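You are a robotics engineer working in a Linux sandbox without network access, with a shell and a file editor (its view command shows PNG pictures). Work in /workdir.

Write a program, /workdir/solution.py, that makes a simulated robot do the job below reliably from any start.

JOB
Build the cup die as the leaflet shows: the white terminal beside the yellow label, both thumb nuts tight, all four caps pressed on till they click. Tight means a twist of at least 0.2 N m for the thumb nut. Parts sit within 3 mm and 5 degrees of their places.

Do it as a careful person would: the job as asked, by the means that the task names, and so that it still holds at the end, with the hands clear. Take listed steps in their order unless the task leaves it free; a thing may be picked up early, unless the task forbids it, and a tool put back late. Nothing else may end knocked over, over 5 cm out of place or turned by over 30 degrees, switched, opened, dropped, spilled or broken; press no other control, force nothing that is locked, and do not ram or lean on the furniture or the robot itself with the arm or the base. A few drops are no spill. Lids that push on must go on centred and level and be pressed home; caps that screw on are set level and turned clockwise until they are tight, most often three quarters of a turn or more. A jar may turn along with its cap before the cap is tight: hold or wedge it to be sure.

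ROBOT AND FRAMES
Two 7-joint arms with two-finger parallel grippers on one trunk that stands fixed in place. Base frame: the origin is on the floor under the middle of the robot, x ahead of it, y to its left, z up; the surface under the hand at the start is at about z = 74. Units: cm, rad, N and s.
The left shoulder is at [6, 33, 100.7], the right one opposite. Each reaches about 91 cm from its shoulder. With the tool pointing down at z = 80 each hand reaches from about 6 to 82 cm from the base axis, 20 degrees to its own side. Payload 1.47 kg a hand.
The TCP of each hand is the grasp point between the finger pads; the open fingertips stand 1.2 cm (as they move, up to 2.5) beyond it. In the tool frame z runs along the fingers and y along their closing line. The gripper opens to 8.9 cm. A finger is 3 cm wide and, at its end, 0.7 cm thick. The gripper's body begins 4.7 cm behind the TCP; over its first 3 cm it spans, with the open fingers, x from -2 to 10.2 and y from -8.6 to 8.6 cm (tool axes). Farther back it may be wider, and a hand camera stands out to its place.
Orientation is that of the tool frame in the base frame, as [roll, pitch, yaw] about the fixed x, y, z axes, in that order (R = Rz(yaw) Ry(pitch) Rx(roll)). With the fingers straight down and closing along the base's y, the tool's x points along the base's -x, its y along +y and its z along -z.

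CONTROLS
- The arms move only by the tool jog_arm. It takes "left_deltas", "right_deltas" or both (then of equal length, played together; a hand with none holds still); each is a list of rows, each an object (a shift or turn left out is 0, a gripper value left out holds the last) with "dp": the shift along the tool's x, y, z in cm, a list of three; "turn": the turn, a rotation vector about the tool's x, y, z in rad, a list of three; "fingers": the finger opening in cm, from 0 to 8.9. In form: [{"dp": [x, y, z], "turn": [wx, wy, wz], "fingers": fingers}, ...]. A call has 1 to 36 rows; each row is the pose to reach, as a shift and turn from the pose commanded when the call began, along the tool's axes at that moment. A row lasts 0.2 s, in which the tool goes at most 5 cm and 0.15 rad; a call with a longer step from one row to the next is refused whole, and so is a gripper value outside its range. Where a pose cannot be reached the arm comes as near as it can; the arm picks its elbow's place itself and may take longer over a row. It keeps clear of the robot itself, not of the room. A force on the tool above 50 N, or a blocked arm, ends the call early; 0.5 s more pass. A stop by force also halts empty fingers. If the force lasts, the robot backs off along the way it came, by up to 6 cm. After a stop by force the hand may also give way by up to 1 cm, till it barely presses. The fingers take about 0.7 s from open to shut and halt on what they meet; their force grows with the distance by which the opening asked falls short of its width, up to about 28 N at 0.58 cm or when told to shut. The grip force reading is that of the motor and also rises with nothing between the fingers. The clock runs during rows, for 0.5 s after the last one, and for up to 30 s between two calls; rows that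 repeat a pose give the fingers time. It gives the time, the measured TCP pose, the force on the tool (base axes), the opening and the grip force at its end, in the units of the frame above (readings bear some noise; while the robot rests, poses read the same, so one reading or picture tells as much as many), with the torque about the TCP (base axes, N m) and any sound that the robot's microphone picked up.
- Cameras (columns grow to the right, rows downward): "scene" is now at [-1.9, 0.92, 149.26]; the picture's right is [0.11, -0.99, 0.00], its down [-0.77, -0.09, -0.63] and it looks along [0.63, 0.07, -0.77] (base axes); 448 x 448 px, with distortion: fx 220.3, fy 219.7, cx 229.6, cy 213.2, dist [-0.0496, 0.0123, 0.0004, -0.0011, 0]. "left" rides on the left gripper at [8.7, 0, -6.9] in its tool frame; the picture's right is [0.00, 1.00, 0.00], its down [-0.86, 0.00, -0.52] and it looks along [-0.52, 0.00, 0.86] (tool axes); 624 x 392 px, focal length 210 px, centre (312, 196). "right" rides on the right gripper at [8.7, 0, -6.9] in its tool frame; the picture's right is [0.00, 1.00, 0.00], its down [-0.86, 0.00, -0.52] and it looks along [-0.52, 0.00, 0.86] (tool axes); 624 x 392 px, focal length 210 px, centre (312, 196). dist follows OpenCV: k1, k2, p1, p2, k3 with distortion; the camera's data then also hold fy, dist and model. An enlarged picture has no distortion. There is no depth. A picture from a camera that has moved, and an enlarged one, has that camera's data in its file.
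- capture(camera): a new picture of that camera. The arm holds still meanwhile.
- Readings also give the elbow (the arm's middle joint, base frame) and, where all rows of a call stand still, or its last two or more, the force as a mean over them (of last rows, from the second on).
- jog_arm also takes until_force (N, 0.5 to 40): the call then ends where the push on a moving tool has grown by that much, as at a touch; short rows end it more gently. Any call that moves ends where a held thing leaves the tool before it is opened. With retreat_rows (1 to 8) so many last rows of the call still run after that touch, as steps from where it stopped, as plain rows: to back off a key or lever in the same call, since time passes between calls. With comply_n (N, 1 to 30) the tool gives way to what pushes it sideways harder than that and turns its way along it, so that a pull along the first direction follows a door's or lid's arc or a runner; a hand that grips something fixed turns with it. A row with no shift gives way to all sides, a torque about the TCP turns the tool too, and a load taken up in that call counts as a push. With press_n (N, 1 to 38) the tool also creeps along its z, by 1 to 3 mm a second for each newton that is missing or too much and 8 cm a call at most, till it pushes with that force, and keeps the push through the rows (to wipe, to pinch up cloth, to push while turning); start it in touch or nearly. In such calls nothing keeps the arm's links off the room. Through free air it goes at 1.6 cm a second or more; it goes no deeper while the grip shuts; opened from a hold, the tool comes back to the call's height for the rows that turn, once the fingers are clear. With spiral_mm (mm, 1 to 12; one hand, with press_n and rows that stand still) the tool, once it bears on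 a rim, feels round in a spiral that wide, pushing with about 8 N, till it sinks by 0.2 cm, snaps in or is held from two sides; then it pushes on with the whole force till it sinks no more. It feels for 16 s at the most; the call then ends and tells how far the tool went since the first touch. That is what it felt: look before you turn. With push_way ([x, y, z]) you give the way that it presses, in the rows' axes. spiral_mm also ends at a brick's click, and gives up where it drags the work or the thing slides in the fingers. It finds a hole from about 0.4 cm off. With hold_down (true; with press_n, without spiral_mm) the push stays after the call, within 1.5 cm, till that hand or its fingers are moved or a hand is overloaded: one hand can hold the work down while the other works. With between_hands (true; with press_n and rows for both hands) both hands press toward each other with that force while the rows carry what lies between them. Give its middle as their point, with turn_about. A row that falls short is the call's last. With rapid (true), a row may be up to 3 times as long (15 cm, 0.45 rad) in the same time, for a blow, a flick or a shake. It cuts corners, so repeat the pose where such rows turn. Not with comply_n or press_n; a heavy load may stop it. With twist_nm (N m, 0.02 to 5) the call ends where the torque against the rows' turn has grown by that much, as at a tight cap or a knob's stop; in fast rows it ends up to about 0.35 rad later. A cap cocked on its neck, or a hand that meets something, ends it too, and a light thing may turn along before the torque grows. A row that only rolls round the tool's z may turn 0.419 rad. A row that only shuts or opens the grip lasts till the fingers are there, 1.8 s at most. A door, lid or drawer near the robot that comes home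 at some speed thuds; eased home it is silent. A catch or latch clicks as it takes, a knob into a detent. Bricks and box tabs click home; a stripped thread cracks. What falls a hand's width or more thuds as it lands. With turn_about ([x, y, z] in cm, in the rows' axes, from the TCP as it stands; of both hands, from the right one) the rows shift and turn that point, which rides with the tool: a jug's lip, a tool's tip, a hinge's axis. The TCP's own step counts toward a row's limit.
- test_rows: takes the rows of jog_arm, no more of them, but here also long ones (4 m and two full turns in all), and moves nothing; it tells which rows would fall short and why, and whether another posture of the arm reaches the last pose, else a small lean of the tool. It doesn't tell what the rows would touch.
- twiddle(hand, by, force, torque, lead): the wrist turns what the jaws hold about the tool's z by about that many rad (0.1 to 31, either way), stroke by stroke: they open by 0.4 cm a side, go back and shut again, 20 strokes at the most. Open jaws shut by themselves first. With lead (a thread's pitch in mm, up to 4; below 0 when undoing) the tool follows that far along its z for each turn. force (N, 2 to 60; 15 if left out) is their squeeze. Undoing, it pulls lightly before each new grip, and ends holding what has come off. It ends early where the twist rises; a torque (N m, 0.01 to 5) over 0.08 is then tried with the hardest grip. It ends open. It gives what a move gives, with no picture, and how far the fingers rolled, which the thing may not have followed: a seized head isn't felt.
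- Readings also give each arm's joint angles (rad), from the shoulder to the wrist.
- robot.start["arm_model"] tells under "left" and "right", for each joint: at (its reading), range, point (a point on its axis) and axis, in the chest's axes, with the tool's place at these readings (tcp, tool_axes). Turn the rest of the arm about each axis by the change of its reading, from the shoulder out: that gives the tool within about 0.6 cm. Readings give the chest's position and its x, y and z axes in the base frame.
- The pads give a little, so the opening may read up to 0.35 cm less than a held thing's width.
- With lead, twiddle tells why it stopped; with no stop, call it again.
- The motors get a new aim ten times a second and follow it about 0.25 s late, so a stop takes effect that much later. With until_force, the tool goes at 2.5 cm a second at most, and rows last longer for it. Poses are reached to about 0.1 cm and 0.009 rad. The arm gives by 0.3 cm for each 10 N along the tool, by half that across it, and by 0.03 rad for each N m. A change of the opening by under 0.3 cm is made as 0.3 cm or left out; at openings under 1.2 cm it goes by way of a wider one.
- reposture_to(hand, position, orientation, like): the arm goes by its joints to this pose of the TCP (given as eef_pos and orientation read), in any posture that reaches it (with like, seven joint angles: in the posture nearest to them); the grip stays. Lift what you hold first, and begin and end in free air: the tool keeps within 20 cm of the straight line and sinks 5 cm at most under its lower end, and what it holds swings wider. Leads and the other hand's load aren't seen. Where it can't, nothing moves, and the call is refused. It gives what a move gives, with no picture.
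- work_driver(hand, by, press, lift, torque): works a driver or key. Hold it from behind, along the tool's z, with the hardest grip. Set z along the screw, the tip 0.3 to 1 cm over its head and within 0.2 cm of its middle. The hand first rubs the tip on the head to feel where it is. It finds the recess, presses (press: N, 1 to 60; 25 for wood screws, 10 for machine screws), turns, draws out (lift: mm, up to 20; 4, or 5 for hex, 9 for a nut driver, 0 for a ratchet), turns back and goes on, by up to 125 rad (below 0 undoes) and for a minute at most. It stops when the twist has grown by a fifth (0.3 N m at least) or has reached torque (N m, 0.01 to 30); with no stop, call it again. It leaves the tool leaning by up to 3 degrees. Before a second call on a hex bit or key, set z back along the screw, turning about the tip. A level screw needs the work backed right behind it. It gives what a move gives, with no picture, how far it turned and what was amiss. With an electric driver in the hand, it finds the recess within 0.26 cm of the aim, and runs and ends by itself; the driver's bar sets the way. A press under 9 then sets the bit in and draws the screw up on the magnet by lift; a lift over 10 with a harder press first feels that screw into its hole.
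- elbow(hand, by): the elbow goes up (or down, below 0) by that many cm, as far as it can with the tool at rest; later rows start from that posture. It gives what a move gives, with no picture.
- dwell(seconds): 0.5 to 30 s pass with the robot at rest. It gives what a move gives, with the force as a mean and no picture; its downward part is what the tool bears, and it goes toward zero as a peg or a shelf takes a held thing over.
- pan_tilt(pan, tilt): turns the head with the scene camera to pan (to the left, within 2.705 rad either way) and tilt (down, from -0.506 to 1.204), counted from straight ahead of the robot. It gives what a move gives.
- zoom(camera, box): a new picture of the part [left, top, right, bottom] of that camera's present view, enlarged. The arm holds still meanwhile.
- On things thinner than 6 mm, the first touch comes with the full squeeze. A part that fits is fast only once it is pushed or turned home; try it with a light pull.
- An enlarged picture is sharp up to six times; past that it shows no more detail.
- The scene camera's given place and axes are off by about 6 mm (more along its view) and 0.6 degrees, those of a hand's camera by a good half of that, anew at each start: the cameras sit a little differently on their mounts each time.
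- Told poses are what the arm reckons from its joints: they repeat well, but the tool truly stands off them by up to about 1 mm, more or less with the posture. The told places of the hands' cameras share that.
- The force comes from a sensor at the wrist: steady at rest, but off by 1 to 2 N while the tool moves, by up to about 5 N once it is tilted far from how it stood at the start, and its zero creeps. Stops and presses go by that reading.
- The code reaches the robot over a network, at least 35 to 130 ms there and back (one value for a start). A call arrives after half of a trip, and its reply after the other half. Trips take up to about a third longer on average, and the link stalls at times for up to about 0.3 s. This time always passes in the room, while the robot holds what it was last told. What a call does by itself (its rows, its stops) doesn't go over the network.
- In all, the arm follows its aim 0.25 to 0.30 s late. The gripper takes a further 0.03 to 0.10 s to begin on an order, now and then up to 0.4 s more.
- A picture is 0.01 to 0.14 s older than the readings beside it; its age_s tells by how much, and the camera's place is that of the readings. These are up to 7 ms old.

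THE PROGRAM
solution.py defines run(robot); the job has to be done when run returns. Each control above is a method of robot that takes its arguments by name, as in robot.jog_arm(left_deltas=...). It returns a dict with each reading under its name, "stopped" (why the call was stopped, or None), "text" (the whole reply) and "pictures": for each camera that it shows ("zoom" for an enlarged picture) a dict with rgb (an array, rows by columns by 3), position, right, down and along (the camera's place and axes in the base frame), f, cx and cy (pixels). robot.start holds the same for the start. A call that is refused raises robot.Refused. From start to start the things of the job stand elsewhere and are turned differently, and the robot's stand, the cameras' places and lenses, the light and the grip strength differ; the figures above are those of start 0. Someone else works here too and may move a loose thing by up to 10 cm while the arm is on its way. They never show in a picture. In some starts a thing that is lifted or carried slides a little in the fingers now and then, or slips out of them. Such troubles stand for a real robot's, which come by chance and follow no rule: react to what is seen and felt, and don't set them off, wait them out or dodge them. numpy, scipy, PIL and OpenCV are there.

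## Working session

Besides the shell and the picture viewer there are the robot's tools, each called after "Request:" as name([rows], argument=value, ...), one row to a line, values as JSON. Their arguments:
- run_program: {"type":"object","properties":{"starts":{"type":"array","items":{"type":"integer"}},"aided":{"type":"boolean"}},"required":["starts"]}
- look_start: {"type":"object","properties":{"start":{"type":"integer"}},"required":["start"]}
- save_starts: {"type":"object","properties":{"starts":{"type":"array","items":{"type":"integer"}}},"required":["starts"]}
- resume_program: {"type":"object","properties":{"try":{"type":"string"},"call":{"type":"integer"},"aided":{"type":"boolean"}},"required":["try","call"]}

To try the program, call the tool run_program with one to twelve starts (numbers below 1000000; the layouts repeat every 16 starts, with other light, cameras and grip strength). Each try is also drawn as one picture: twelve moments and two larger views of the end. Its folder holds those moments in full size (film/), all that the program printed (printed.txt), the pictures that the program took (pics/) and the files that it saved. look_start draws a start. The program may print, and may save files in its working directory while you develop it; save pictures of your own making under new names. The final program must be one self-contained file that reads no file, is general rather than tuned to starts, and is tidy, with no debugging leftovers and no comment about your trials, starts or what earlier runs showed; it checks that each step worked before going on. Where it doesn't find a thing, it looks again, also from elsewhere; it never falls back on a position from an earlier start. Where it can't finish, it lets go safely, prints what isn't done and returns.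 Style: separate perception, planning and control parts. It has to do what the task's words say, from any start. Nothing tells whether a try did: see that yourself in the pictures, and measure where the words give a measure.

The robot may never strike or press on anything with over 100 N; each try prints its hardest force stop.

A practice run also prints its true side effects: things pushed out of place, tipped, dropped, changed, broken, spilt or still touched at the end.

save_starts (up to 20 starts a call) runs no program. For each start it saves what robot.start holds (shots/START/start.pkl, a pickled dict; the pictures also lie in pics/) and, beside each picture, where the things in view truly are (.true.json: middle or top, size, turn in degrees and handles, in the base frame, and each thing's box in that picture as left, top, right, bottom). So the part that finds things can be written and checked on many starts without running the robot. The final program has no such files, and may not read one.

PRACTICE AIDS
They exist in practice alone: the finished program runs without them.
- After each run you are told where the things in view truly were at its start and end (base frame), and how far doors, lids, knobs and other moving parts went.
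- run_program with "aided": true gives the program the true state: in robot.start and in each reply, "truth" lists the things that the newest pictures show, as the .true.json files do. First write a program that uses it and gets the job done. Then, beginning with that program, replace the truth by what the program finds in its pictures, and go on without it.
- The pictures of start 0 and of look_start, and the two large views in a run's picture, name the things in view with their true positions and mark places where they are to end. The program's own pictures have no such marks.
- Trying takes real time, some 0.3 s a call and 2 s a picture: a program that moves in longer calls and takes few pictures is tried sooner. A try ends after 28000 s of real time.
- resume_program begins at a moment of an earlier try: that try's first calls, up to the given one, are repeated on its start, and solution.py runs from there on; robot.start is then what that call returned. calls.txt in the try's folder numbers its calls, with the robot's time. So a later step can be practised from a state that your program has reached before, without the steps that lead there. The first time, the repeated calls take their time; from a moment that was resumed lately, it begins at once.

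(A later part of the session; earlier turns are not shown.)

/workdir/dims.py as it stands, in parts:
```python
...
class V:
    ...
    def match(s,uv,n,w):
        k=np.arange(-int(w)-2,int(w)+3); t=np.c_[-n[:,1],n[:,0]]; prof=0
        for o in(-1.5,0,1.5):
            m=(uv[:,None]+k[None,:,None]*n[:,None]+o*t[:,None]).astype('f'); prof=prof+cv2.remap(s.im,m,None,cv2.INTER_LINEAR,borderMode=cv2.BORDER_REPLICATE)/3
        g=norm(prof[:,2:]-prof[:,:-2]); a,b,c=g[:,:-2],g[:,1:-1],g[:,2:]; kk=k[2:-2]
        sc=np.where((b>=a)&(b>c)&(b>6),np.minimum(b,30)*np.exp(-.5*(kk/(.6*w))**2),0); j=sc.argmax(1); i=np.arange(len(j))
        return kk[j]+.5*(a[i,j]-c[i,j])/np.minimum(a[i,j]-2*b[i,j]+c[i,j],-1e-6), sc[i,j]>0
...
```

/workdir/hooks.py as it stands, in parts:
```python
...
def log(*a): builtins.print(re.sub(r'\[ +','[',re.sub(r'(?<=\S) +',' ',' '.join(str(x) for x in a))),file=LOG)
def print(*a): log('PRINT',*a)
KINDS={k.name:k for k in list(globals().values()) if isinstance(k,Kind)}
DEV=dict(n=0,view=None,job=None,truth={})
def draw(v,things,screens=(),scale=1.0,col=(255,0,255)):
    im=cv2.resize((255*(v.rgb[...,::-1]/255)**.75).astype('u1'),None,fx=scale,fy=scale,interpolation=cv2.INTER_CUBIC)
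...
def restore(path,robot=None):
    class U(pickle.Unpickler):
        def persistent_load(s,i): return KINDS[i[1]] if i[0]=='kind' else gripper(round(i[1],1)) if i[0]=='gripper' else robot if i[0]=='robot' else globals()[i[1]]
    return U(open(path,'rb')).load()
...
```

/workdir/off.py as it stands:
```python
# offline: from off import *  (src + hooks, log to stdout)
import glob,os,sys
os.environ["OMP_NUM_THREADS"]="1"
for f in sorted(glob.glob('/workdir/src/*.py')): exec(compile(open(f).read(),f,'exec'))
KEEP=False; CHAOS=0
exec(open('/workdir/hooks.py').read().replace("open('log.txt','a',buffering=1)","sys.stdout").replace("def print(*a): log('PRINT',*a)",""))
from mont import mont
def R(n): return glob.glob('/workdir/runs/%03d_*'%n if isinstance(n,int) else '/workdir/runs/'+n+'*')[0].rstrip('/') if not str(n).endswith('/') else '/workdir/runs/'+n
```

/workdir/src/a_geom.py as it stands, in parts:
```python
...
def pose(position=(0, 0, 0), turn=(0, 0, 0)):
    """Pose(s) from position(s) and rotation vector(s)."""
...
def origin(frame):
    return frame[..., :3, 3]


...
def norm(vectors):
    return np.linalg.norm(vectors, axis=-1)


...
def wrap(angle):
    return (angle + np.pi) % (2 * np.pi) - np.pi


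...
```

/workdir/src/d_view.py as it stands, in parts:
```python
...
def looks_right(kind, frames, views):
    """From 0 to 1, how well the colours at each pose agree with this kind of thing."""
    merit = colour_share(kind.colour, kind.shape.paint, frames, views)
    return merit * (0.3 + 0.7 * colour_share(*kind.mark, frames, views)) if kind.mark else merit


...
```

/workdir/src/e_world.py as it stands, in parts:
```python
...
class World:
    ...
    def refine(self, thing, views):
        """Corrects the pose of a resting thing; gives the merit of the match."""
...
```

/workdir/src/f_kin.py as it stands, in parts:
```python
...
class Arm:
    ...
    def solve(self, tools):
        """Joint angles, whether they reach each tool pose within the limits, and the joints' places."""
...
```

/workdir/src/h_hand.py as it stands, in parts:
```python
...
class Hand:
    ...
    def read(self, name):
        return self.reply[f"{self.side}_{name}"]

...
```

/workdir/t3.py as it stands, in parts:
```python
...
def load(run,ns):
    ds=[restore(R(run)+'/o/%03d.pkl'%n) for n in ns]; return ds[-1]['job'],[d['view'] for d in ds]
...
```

```bash
cd /workdir && R=runs/023_start27; ls $R/o/*.jpg | xargs -n1 basename | awk -F. '$1>328' | tr '\n' ' ' | cut -c1-900; cat mont.py
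```

```text
333.jpg 335.jpg 337.jpg 339.jpg 341.jpg 343.jpg 345.jpg 348.jpg 350.jpg 352.jpg 354.jpg 356.jpg 359.jpg 361.jpg 363.jpg 365.jpg 367.jpg 369.jpg 372.jpg 374.jpg 376.jpg 378.jpg 380.jpg 382.jpg 385.jpg 387.jpg 390.jpg 392.jpg 394.jpg 396.jpg 398.jpg 400.jpg 402.jpg 404.jpg 406.jpg 408.jpg 410.jpg 413.jpg 415.jpg 417.jpg 419.jpg 421.jpg 423.jpg 425.jpg 427.jpg 434.jpg 436.jpg 438.jpg 440.jpg 442.jpg 445.jpg 447.jpg 449.jpg 451.jpg 453.jpg 455.jpg 458.jpg 460.jpg 462.jpg 464.jpg 466.jpg 468.jpg 471.jpg 473.jpg 475.jpg 477.jpg 479.jpg 487.jpg 489.jpg 491.jpg 493.jpg 495.jpg 503.jpg 505.jpg 507.jpg 509.jpg 511.jpg 519.jpg 521.jpg 523.jpg 525.jpg 527.jpg 530.jpg 532.jpg 534.jpg 536.jpg 538.jpg 540.jpg 543.jpg 545.jpg 547.jpg 549.jpg 551.jpg 553.jpg 556.jpg 558.jpg 560.jpg 
import sys, cv2, numpy as np
def mont(files,out,cols=2,scale=1.0):
    ims=[cv2.imread(f) if isinstance(f,str) else f for f in files]
    ims=[cv2.resize(i,None,fx=scale,fy=scale,interpolation=cv2.INTER_CUBIC if scale>1 else cv2.INTER_AREA) for i in ims]
    h=max(i.shape[0] for i in ims); w=max(i.shape[1] for i in ims)
    rows=(len(ims)+cols-1)//cols
    M=np.zeros((rows*h,cols*w,3),np.uint8)
    for k,i in enumerate(ims):
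        M[k//cols*h:k//cols*h+i.shape[0],k%cols*w:k%cols*w+i.shape[1]]=i
    cv2.imwrite(out,M)
if __name__=="__main__":
    mont(sys.argv[4:],sys.argv[1],int(sys.argv[2]),float(sys.argv[3]))
```

```bash
cd /workdir && R=runs/023_start27; python mont.py v/m.png 3 0.8 $R/o/333.jpg $R/o/337.jpg $R/o/343.jpg $R/o/345.jpg $R/o/425.jpg $R/o/427.jpg $R/o/556.jpg $R/o/558.jpg $R/o/560.jpg
```

```text
(no output)
```

View /workdir/v/m.png

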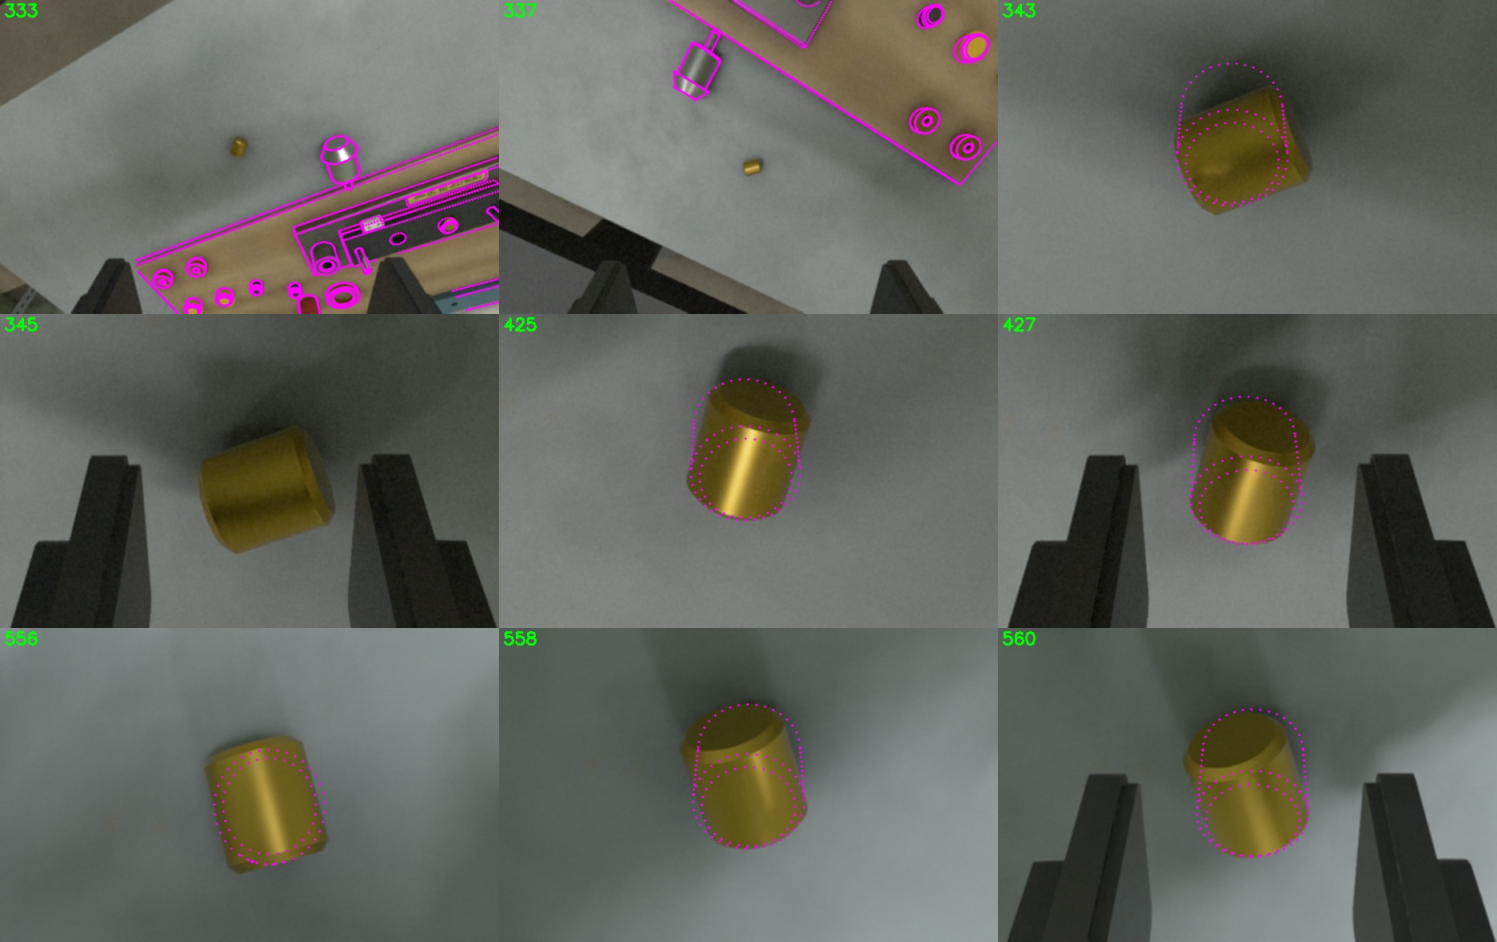

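```bash
cd /workdir && cat t5.py t6.py t3.py; ls shots | head -30
```

```text
import off; off.LOG=open('/dev/null','w'); from off import *
from collections import defaultdict
S=defaultdict(list); rnd=np.random.default_rng(0)
for run in glob.glob('runs/020_*')+glob.glob('runs/023_*'):
    fs=sorted(glob.glob(run+'/o/*.pkl')); fs=[f for f in fs if int(f[-7:-4])>60]
    for f in rnd.permutation(fs)[:45]:
        d=restore(f); v=d['view']; W=d['job'].world
        if W.base is None: continue
        for t in W.things:
            if not(t.loose or t is W.base): continue
            px,sc=v.project(t.centre)
            if not v.holds(px,20): continue
            P=apply(t.pose,t.kind.shape.paint); ok=v.holds(v.project(P)[0])&v.clear(P,W.screens(t))
            if ok.mean()<.5: continue
            sh=edge_share(t.kind.shape,t.pose[None],[v],.15,W.screens(t))[0]
            if sh<.5: continue
            S[t.kind.name].append((run[5:],f[-7:-4],np.median(v.shades[v.lookup(v.project(P[ok])[0])],0),v.tint(P[ok],t.kind.colour).mean(),looks_right(t.kind,t.pose[None],[v])[0]))
pickle.dump(dict(S),open('v/col.pkl','wb'))
for k,L in S.items():
    A=np.array([l[2] for l in L]); print('%-17s n%4d'%(k,len(L)),'red',np.percentile(A[:,0],[0,2,50,98,100]),'yel',np.percentile(A[:,1],[0,2,50,98,100]),'br',np.percentile(A[:,2],[2,50,98]),'tint',np.percentile([l[3] for l in L],[0,3,10]),'looks',np.percentile([l[4] for l in L],[0,3,10]))
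import off; off.LOG=open('/dev/null','w'); from off import *
from collections import defaultdict
S=defaultdict(list)
for run in glob.glob('runs/020_*')+glob.glob('runs/023_*'):
    ck=sorted(glob.glob(run+'/ck/*.pkl')); W=[w for w in (restore(c).world for c in ck[:2]) if w.base][0]
    for f in sorted(glob.glob(run+'/o/*.pkl'))[:24]:
        d=restore(f); v=d['view']; v.lens.error=[h for h in restore(ck[2]).hands if h.side==d['hand'].side][0].lens.error
        tray=[t for t in W.things if t.kind is TRAY][0]; heater=[t for t in W.things if t.kind is HEATER][0]; ins=[t for t in W.things if t.kind is INSULATOR][0]
        for name,P in dict(label=apply(W.base.pose,BASE.mark[1]),terminal=apply(heater.pose,HEATER.mark[1]),wood=apply(tray.pose,grid(np.arange(-38,39,2),np.arange(-14,15,2),[1.2])),ins=apply(ins.pose,INSULATOR.shape.paint),table=grid(np.arange(28,44),np.arange(-40,40),[74])).items():
            ok=v.holds(v.project(P)[0]); ok[ok]=v.clear(P[ok],W.screens(W.base,heater,ins) if name in('label','terminal','ins') else W.screens())
            if ok.sum()>8: S[name].append(v.shades[v.lookup(v.project(P[ok])[0])])
for k,L in S.items():
    A=np.concatenate(L); M=np.array([np.median(l,0) for l in L])
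    print('%-9s n%4d'%(k,len(L)),'red',np.percentile(A[:,0],[1,5,50,95,99]),'yel',np.percentile(A[:,1],[1,5,50,95,99]),'br',np.percentile(A[:,2],[2,50,98]),'| med',M.min(0),M.max(0))
import off; from off import *
def load(run,ns):
    ds=[restore(R(run)+'/o/%03d.pkl'%n) for n in ns]; return ds[-1]['job'],[d['view'] for d in ds]
def test(run,ns,kind,mid,drop=None):
    job,views=load(run,ns); W=job.world
    W.things=[t for t in W.things if not(t.kind is kind and t.loose)]
    t=time.time(); clues={v:W.clues(kind,v) for v in views}; t1=time.time()
    rnd=np.random.default_rng(0); spots=np.r_[mid,74]+rnd.uniform((-18,-18,0),(18,18,14),(200000,3)); spots=spots[spots[:,2]>W.relief().under(spots,0)]
    fr=rummage(kind,clues,spots,W.screens()); t2=time.time()
    print(run,'%.1f %.1f'%(t1-t,t2-t1)); 
    for f in fr: print(place(f,kind.shape.centre),f[:3,2],f[:3,0],edge_share(kind.shape,f[None],views,.07,W.screens()),looks_right(kind,f[None],views))
    return [x for v in views[:2] for x in (draw(v,[Thing(kind,fr[0])],W.screens()),cv2.cvtColor((255*clues[v]).astype('u1'),cv2.COLOR_GRAY2BGR))]
ims=test('020_start1/',[435,437,439],PUNCH_PLATE,(55,-5))+test('020_start6',[77,79,81],HEATER,(55,15))+test('020_start13',[149,177,179],PLUG,(55,-30))
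cv2.imwrite('v/m.jpg',cv2.resize(np.vstack([np.hstack(ims[i:i+4]) for i in range(0,len(ims),4)]),None,fx=.6,fy=.6,interpolation=cv2.INTER_AREA))
0
1
10
11
12
13
14
15
2
3
4
5
6
7
8
9
```

```bash
cd /workdir && cat > t7.py <<'E'
# posture drift: measured joints against the model's
from off import *
import off; off.LOG=open('/dev/null','w')
np.set_printoptions(precision=1,suppress=True)
for run in sys.argv[1:]:
    out=[]
    for f in sorted(glob.glob(R(run)+'/o/*.pkl')):
        d=restore(f); h=d['hand']; j=np.array(h.joints); m=h.arm.solve(h.tool)[0][0]
        dd=wrap(j-m); out.append(np.r_[int(f[-7:-4]),dd[4:],j[4:],j[2]])
    out=np.array(out); big=np.abs(out[:,1:4]).max(1)
    print(run,len(out),'pct',np.percentile(big,[50,75,90,97]))
    for o in out[big>1.1][:14]: print('   ',o)
E
python t7.py 023_start20 023_start27 023_start26
```

```text
023_start20 300 pct [0.2 0.3 0.5 0.9]
    [34.   1.5  0.  -0.9  0.7  1.1  0.9  1.6]
    [304.    1.2  -0.1  -0.7   0.5   1.1   1.1  -1.4]
023_start27 224 pct [0.2 0.4 0.6 1.3]
    [34.   1.4 -0.  -0.8  0.7  1.1  1.   1.7]
    [214.   -1.2   0.    0.9  -0.6   1.2  -0.9   1.8]
    [385.    3.    1.   -2.8   2.7   0.3  -2.7  -0.3]
    [387.    2.9   1.2  -2.7   2.7   0.4  -2.7  -0.4]
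    [404.   -1.3   0.3   0.8  -1.1   0.7   0.5  -1.6]
    [406.   -1.8   0.1   1.2  -1.    0.7  -0.1  -1.5]
    [440.    1.1  -0.1  -0.9   0.5   1.1   1.1   1.2]
    [556.    2.5   0.9  -2.3   2.8   0.2  -2.3  -0.9]
    [558.    2.1  -2.4  -2.9   2.1  -1.5  -2.7   1.1]
    [560.    2.1  -2.3  -2.9   2.1  -1.5  -2.8   1.1]
023_start26 164 pct [0.3 0.5 0.9 1.4]
    [108.    1.1  -0.1  -0.9   0.5   1.1   1.1   1.2]
    [354.   -1.1  -0.    0.8  -0.6   1.1  -0.9   1.8]
    [369.   -1.4   0.2   1.   -0.8   1.3  -0.7   1.9]
    [383.   -1.4   0.2   1.1  -0.9   1.4  -0.7   1.9]
    [397.   -1.4   0.2   1.1  -0.9   1.4  -0.7   1.9]
    [411.   -1.5   0.2   1.1  -0.9   1.4  -0.7   1.9]
    [425.   -1.5   0.2   1.1  -0.9   1.4  -0.7   1.9]
    [439.   -1.5   0.2   1.1  -0.9   1.4  -0.7   1.9]
    [454.   -1.5   0.3   1.1  -0.9   1.4  -0.7   1.9]
    [469.   -1.5   0.3   1.1  -0.9   1.4  -0.7   1.9]
```

```bash
cd /workdir && grep -n "fell short\|out of reach" runs/023_start26/log.txt | head -6 | cut -c1-420; grep -n "fell short\|out of reach" runs/023_start24/log.txt runs/023_start18/log.txt| head -8 | cut -c1-420; python t6.py; python - <<'E'
import pickle,numpy as np
np.set_printoptions(precision=2,suppress=True,linewidth=200)
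S=pickle.load(open('/workdir/v/col.pkl','rb'))
for k,L in S.items():
    A=np.array([l[2] for l in L]); print('%-17s n%4d'%(k,len(L)),'red',np.percentile(A[:,0],[0,2,50,98,100]),'yel',np.percentile(A[:,1],[0,2,50,98,100]),'br',np.percentile(A[:,2],[2,50,98]),'looks',np.percentile([l[4] for l in L],[0,3,10]))
E
```

```text
465:=== MISHAP left thumb nut: the right hand didn't get to its goal (it fell short) (checkpoint 348, real 1571s)
466:PRINT left thumb nut: the right hand didn't get to its goal (it fell short)
485:=== MISHAP left thumb nut: the right hand didn't get to its goal (it fell short) (checkpoint 362, real 1628s)
486:PRINT left thumb nut: the right hand didn't get to its goal (it fell short)
506:=== MISHAP left thumb nut: the right hand didn't get to its goal (it fell short) (checkpoint 377, real 1691s)
507:PRINT left thumb nut: the right hand didn't get to its goal (it fell short)
runs/023_start24/log.txt:578:=== MISHAP right cup punch: the cup punch is out of reach (checkpoint 420, real 2267s)
runs/023_start24/log.txt:579:PRINT right cup punch: the cup punch is out of reach
runs/023_start24/log.txt:591:=== MISHAP right cup punch: the cup punch is out of reach (checkpoint 431, real 2298s)
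runs/023_start24/log.txt:592:PRINT right cup punch: the cup punch is out of reach
runs/023_start24/log.txt:604:=== MISHAP right cup punch: the cup punch is out of reach (checkpoint 442, real 2319s)
runs/023_start24/log.txt:605:PRINT right cup punch: the cup punch is out of reach
runs/023_start24/log.txt:616:=== MISHAP right cup punch: the cup punch is out of reach (checkpoint 453, real 2339s)
runs/023_start24/log.txt:617:PRINT right cup punch: the cup punch is out of reach
wood      n 223 red [0.08 0.19 0.23 0.27 0.28] yel [0.13 0.2  0.34 0.43 0.54] br [-0.91  0.03  0.33] | med [ 0.21  0.24 -0.22] [0.26 0.4  0.29]
ins       n  57 red [0.25 0.27 0.37 0.49 0.53] yel [0.06 0.08 0.17 0.45 0.58] br [-0.79 -0.1   0.11] | med [ 0.28  0.09 -0.57] [0.48 0.42 0.14]
table     n 149 red [-0.02 -0.01  0.    0.02  0.03] yel [-0.02 -0.02 -0.    0.02  0.05] br [-0.28  0.07  0.22] | med [-0.02 -0.01 -0.13] [0.02 0.04 0.24]
label     n 109 red [0.11 0.12 0.13 0.14 0.15] yel [0.53 0.57 0.68 0.82 0.91] br [0.08 0.47 0.67] | med [0.12 0.56 0.24] [0.14 0.81 0.68]
terminal  n  41 red [0.04 0.04 0.06 0.09 0.11] yel [0.03 0.03 0.05 0.1  0.18] br [0.2  0.55 0.8 ] | med [ 0.04  0.03 -0.04] [0.07 0.06 0.79]
cup punch         n 231 red [0.   0.01 0.04 0.18 0.2 ] yel [-0.06 -0.01  0.12  0.29  0.37] br [-0.61 -0.25  0.61] looks [0.74 0.79 0.86]
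thumb nut         n  71 red [0.06 0.11 0.28 0.41 0.47] yel [0.61 0.62 1.19 1.59 1.65] br [-0.57 -0.09  0.81] looks [0.29 0.56 0.86]
draw ring         n 124 red [0.24 0.24 0.26 0.3  0.34] yel [0.76 0.97 1.26 1.54 1.63] br [-0.45 -0.1   0.29] looks [0.59 0.83 0.89]
pillar cap        n  86 red [0.23 0.24 0.27 0.29 0.3 ] yel [0.67 0.82 1.4  1.71 1.75] br [-0.14  0.36  0.57] looks [0.5  0.89 0.98]
punch cap         n 135 red [0.03 0.03 0.07 0.14 0.18] yel [-0.01  0.03  0.09  0.2   0.33] br [-1.39 -1.01 -0.73] looks [0.42 0.7  0.8 ]
punch plate       n  50 red [-0.34 -0.32 -0.29 -0.26 -0.26] yel [-0.1  -0.1  -0.08 -0.05 -0.04] br [-0.58 -0.44 -0.13] looks [0.67 0.75 0.81]
rubber spring     n  46 red [0.88 0.9  1.15 1.23 1.24] yel [0.06 0.07 0.28 0.37 0.39] br [-0.8  -0.1   0.16] looks [0.65 0.7  0.84]
heater plate      n  25 red [-0.03 -0.02 -0.01  0.01  0.01] yel [0.02 0.02 0.05 0.1  0.11] br [-1.36 -1.14 -0.95] looks [0.81 0.87 0.93]
guide pillar      n  16 red [0.09 0.1  0.19 0.24 0.24] yel [0.14 0.16 0.25 0.37 0.37] br [-0.58 -0.33 -0.16] looks [0.37 0.41 0.47]
ejector plug      n  80 red [0.11 0.23 0.26 0.43 0.47] yel [0.52 0.86 1.15 1.58 1.67] br [-0.5  -0.12  0.46] looks [0.61 0.63 0.7 ]
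cavity block      n  21 red [-0.02 -0.02 -0.01  0.03  0.03] yel [-0.01  0.01  0.07  0.11  0.11] br [-0.27 -0.02  0.42] looks [0.97 0.98 0.99]
die base          n  77 red [0.03 0.03 0.06 0.08 0.08] yel [0.03 0.04 0.09 0.16 0.17] br [-0.85 -0.44  0.11] looks [0.3  0.32 0.41]
insulating plate  n  10 red [0.42 0.42 0.46 0.53 0.54] yel [0.26 0.26 0.33 0.47 0.48] br [-0.46 -0.27 -0.13] looks [0.25 0.31 0.43]
```

```bash
cd /workdir && sed -n 425,486p runs/023_start26/log.txt | cut -c1-200; python - <<'E'
import off; off.LOG=open('/dev/null','w'); from off import *
d=restore('runs/023_start26/ck/348.pkl')
for h in d.hands: print(h.side,h.parked,np.array(h.joints),origin(h.tool),h.reply['text'][:1500] if h.side=='right' else '')
E
```

```text
=== MISHAP left thumb nut: chaos (checkpoint 320, real 1451s)
PRINT left thumb nut: chaos
321 R 4r until_=15 p[52.62 -3.94 88.92] F[0.4 -0.3 0. ] w0.00
322 R 26r f8.9 p[45.61 -0.96 102.92] F[0.2 0. 0.2] w8.88 j3=0.9
324 R 14r f8.9 p[53.65 -12.65 99.45] F[0. -0.4 0. ] w8.88
326 R 14r f8.9 p[52.96 -3.56 104.98] F[0.2 0.1 0.2] w8.88
   tool off [-0.03 -0.14 -0.06] [-4. 1. 6.]
328 R 14r f8.9 p[44.11 1.56 95.65] F[0.3 0. 0.3] w8.88
330 R 14r f8.9 p[52.18 -11.49 102.92] F[0. -0.4 -0.1] w8.88
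   locate[sight_die] die share 0.73 d[0.01 0.04 -0. ] turn[-0. 0. -0.1]
   refine punch cap merit 0.56 at [57.44 -36.56 76.09] lean 0.0
   refine punch cap merit 0.58 at [57.47 -31.57 76.09] lean 0.0 err[-0.03 -0.07 0.09]
   review missing ['thumb nut'] 7s
   search thumb nut [47.34 -3.94 76.07] lean 0 err[0.04 -0.04 0.07] 16.3s
=== left thumb nut (checkpoint 331, real 1495s)
   plan_pick None 0.1s
   plan_drag [47.34 -3.94 76.88] [-2.83 2.83 0. ]
332 R 20r p[47.42 -3.92 81.3 ] F[0.1 0.1 -0.1] w8.88
333 R 1r f0.0 p[47.42 -3.93 81.32] F[0.1 0.1 -0.1] w0.00
334 R 10r until_=3 p[47.44 -3.98 79.21] F[0.1 0.1 0.5] w0.00 STOP 10: touch
335 R 15r until_=15 p[44.56 -1.07 79.08] F[-0.1 -0.2 -0.3] w0.00
=== MISHAP left thumb nut: the thumb nut lay where it couldn't be grasped (checkpoint 335, real 1527s)
PRINT left thumb nut: the thumb nut lay where it couldn't be grasped
336 R 4r until_=15 p[44.58 -1.11 80.1 ] F[0.1 0. -0.3] w0.00
337 R 31r f8.9 p[37.29 0.96 102.91] F[0.6 -0.1 0.2] w8.88
339 R 14r f8.9 p[46.71 -9.58 99.36] F[0. 0. 0.1] w8.88
   tool off [-0.1 -0.08 0.04] [4. -0. 6.]
341 R 14r f8.9 p[44.98 -0.65 104.99] F[0.4 -0.3 0.1] w8.88
343 R 14r f8.9 p[35.47 3.4 95.7 ] F[0.4 0.2 0.1] w8.88 j3=1.0
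345 R 15r f8.9 p[45.06 -8.63 102.98] F[0.4 -0.4 0.2] w8.88
   tool off [0. 0.09 -0.08] [3. 3. 1.]
   locate[sight_die] die share 0.73 d[0. -0.05 -0. ] turn[-0. -0. 0.1]
   refine punch cap merit 0.49 at [57.42 -36.55 76.09] lean 0.0
   refine punch cap merit 0.59 at [57.54 -31.62 76.09] lean 0.0 err[0.04 -0.12 0.09]
   review missing [] 6s
=== left thumb nut (checkpoint 346, real 1552s)
   plan_pick None 0.1s
   plan_drag [47.11 -3.95 76.88] [-1.53 3.7 0. ]
347 R 13r p[47.58 -4. 81.88] F[2.4 -2.9 10.1] w9.00
348 R 3r p[47.56 -4.02 81.89] F[4.2 -5.8 17.7] w9.00
=== MISHAP left thumb nut: the right hand didn't get to its goal (it fell short) (checkpoint 348, real 1571s)
PRINT left thumb nut: the right hand didn't get to its goal (it fell short)
349 R 4r until_=15 p[47.14 -4.01 82.18] F[1.9 -2.3 7.5] w8.92
350 R 21r p[43.8 -2.81 87.84] F[0.3 -0.2 -0.2] w8.88 j3=1.2
351 R 21r f8.9 p[40.5 -1.39 102.64] F[0.4 0. -0.1] w8.88 j3=1.8
   tool off [-0.04 -0.01 0.26] [7. 18. -5.]
353 R 14r f8.9 p[49.03 -12.61 99.36] F[-0.3 -0.1 0. ] w8.88 j3=1.8
355 R 14r f8.9 p[47.99 -3.61 104.99] F[0. -0.5 0.3] w8.88 j3=1.7
   tool off [-0.02 -0.05 -0.07] [5. 6. -4.]
357 R 14r f8.9 p[38.85 1.11 95.62] F[0.2 -0.2 0.4] w8.88 j3=1.5
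359 R 15r f8.9 p[47.57 -11.67 102.95] F[0. -0.3 0. ] w8.88 j3=1.2
   tool off [0.11 -0.02 -0.08] [-2. -2. 5.]
   locate[sight_die] die share 0.71 d[-0.04 0.06 -0. ] turn[-0. -0. -0.2]
   refine punch cap merit 0.58 at [57.54 -36.62 76.09] lean 0.0
   review missing [] 7s
=== left thumb nut (checkpoint 360, real 1613s)
   plan_pick None 0.1s
   plan_drag [47.13 -3.91 76.88] [-1.53 3.7 0. ]
361 R 12r p[47.54 -3.9 81.87] F[2.8 -2.9 10.8] w9.00 j3=1.0
362 R 3r p[47.54 -3.91 81.87] F[4.9 -5.3 19.6] w9.00 j3=1.0
=== MISHAP left thumb nut: the right hand didn't get to its goal (it fell short) (checkpoint 362, real 1628s)
PRINT left thumb nut: the right hand didn't get to its goal (it fell short)
left True [-0.66 -0.59 -0.01  2.37  0.    1.37  0.03] [ 30.17  51.88 104.1 ] 
right False [-0.07  0.42  0.72  2.08 -0.41  0.77  2.48] [47.53 -4.   81.85] time: 896.5
left_eef_pos: [30.1, 51.92, 104.08]
left_orientation: [3.138, -0.002, 0.694]
left_force: [1.6, 0.0, 0.0]
left_moment: [0.02, 0.24, 0.0]
left_gripper_width: 6.0
left_finger_force: 0.0
left_joint angles: [-0.66, -0.595, -0.005, 2.365, 0.0, 1.37, 0.03]
left_elbow: [-3.61, 25.59, 127.9]
right_eef_pos: [47.56, -4.02, 81.89]
right_orientation: [-3.124, -0.002, -1.574]
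right_force: [4.2, -5.8, 17.7]
right_moment: [0.03, -0.82, -0.22]
right_gripper_width: 9.0
right_finger_force: 2.9
right_joint angles: [-0.075, 0.421, 0.721, 2.079, -0.414, 0.768, 2.477]
right_elbow: [21.8, -30.7, 125.81]
right joints allow a turn about the tool's z of: [0.698, -5.934]
chest position: [-0.0, -0.01, 100.7]
chest axes: [[1.0, 0.0, 0.0002], [0.0, 1.0, 0.0001], [-0.0002, -0.0001, 1.0]]
head pan, tilt: [-0.093, 0.897]
```

```bash
cd /workdir && cp -r src src_old3 && cat > t8.py <<'E'
# shares of present / absent things in approach views and in wide rounds
import off; off.LOG=open('/dev/null','w'); from off import *
from collections import defaultdict
S=defaultdict(list); A=defaultdict(list)
for run in ['023_start20','023_start26','023_start23','023_start24','020_start3','020_start13']:
    L=open(R(run)+'/log.txt').read().split('\n'); last=0; pick=False
    for i,l in enumerate(L):
        m=re.match(r'(\d+) [LR]',l)
        if m: last=int(m.group(1))
        if 'plan_pick' in l: pick=True
        if l.startswith('===') or ' held ' in l: pick=False
        m=re.match(r'\s+refine (.*) merit (\S+) at \[(.*?)\]',l)
        if m and pick:
            f=R(run)+'/o/%03d.pkl'%(last+1)
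            if not os.path.exists(f): continue
            d=restore(f); W=d['job'].world; v=d['view']; c=np.array(m.group(3).split(),float)
            t=min([t for t in W.things if t.kind.name==m.group(1)],key=lambda t:norm(t.centre-c))
            mer=W.refine(t,[v]); lk=looks_right(t.kind,t.pose[None],[v])[0]
            S[t.kind.name].append((mer/max(lk,1e-3),lk,run,last+1))
for k,L in S.items():
    a=np.array([l[:2] for l in L]); print('%-17s n%3d share'%(k,len(L)),np.percentile(a[:,0],[0,5,25,50]),'looks',np.percentile(a[:,1],[0,5,50]),[(l[2][4:],l[3],round(l[0],2)) for l in L if l[0]<.62])
E
time python t8.py
```

```text
insulating plate  n 24 share [0.86 0.89 0.92 0.94] looks [0.38 0.45 0.8 ] []
heater plate      n 22 share [0.24 0.9  0.92 0.94] looks [0.02 0.96 1.  ] [('start24', 90, np.float64(0.24))]
ejector plug      n 47 share [0.   0.89 0.95 0.98] looks [0.   0.87 0.99] [('start13', 96, np.float64(0.0))]
cavity block      n 16 share [0.87 0.87 0.89 0.9 ] looks [1. 1. 1.] []
thumb nut         n 35 share [0.72 0.77 0.97 0.98] looks [0.83 0.85 0.93] []
cup punch         n 15 share [0.87 0.87 0.9  0.91] looks [0.94 0.96 1.  ] []
draw ring         n 10 share [0.95 0.95 0.96 0.96] looks [0.98 0.98 1.  ] []
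guide pillar      n  9 share [0.92 0.93 0.95 0.96] looks [0.54 0.55 0.63] []
rubber spring     n 12 share [0.93 0.93 0.94 0.96] looks [0.87 0.88 1.  ] []
punch plate       n  6 share [0.92 0.92 0.94 0.95] looks [0.79 0.8  0.97] []
pillar cap        n 17 share [0.92 0.92 0.93 0.96] looks [1. 1. 1.] []
punch cap         n 14 share [0.94 0.94 0.97 0.97] looks [0.67 0.72 0.82] []
real	1m12.083s
user	1m10.165s
sys	0m0.743s
```

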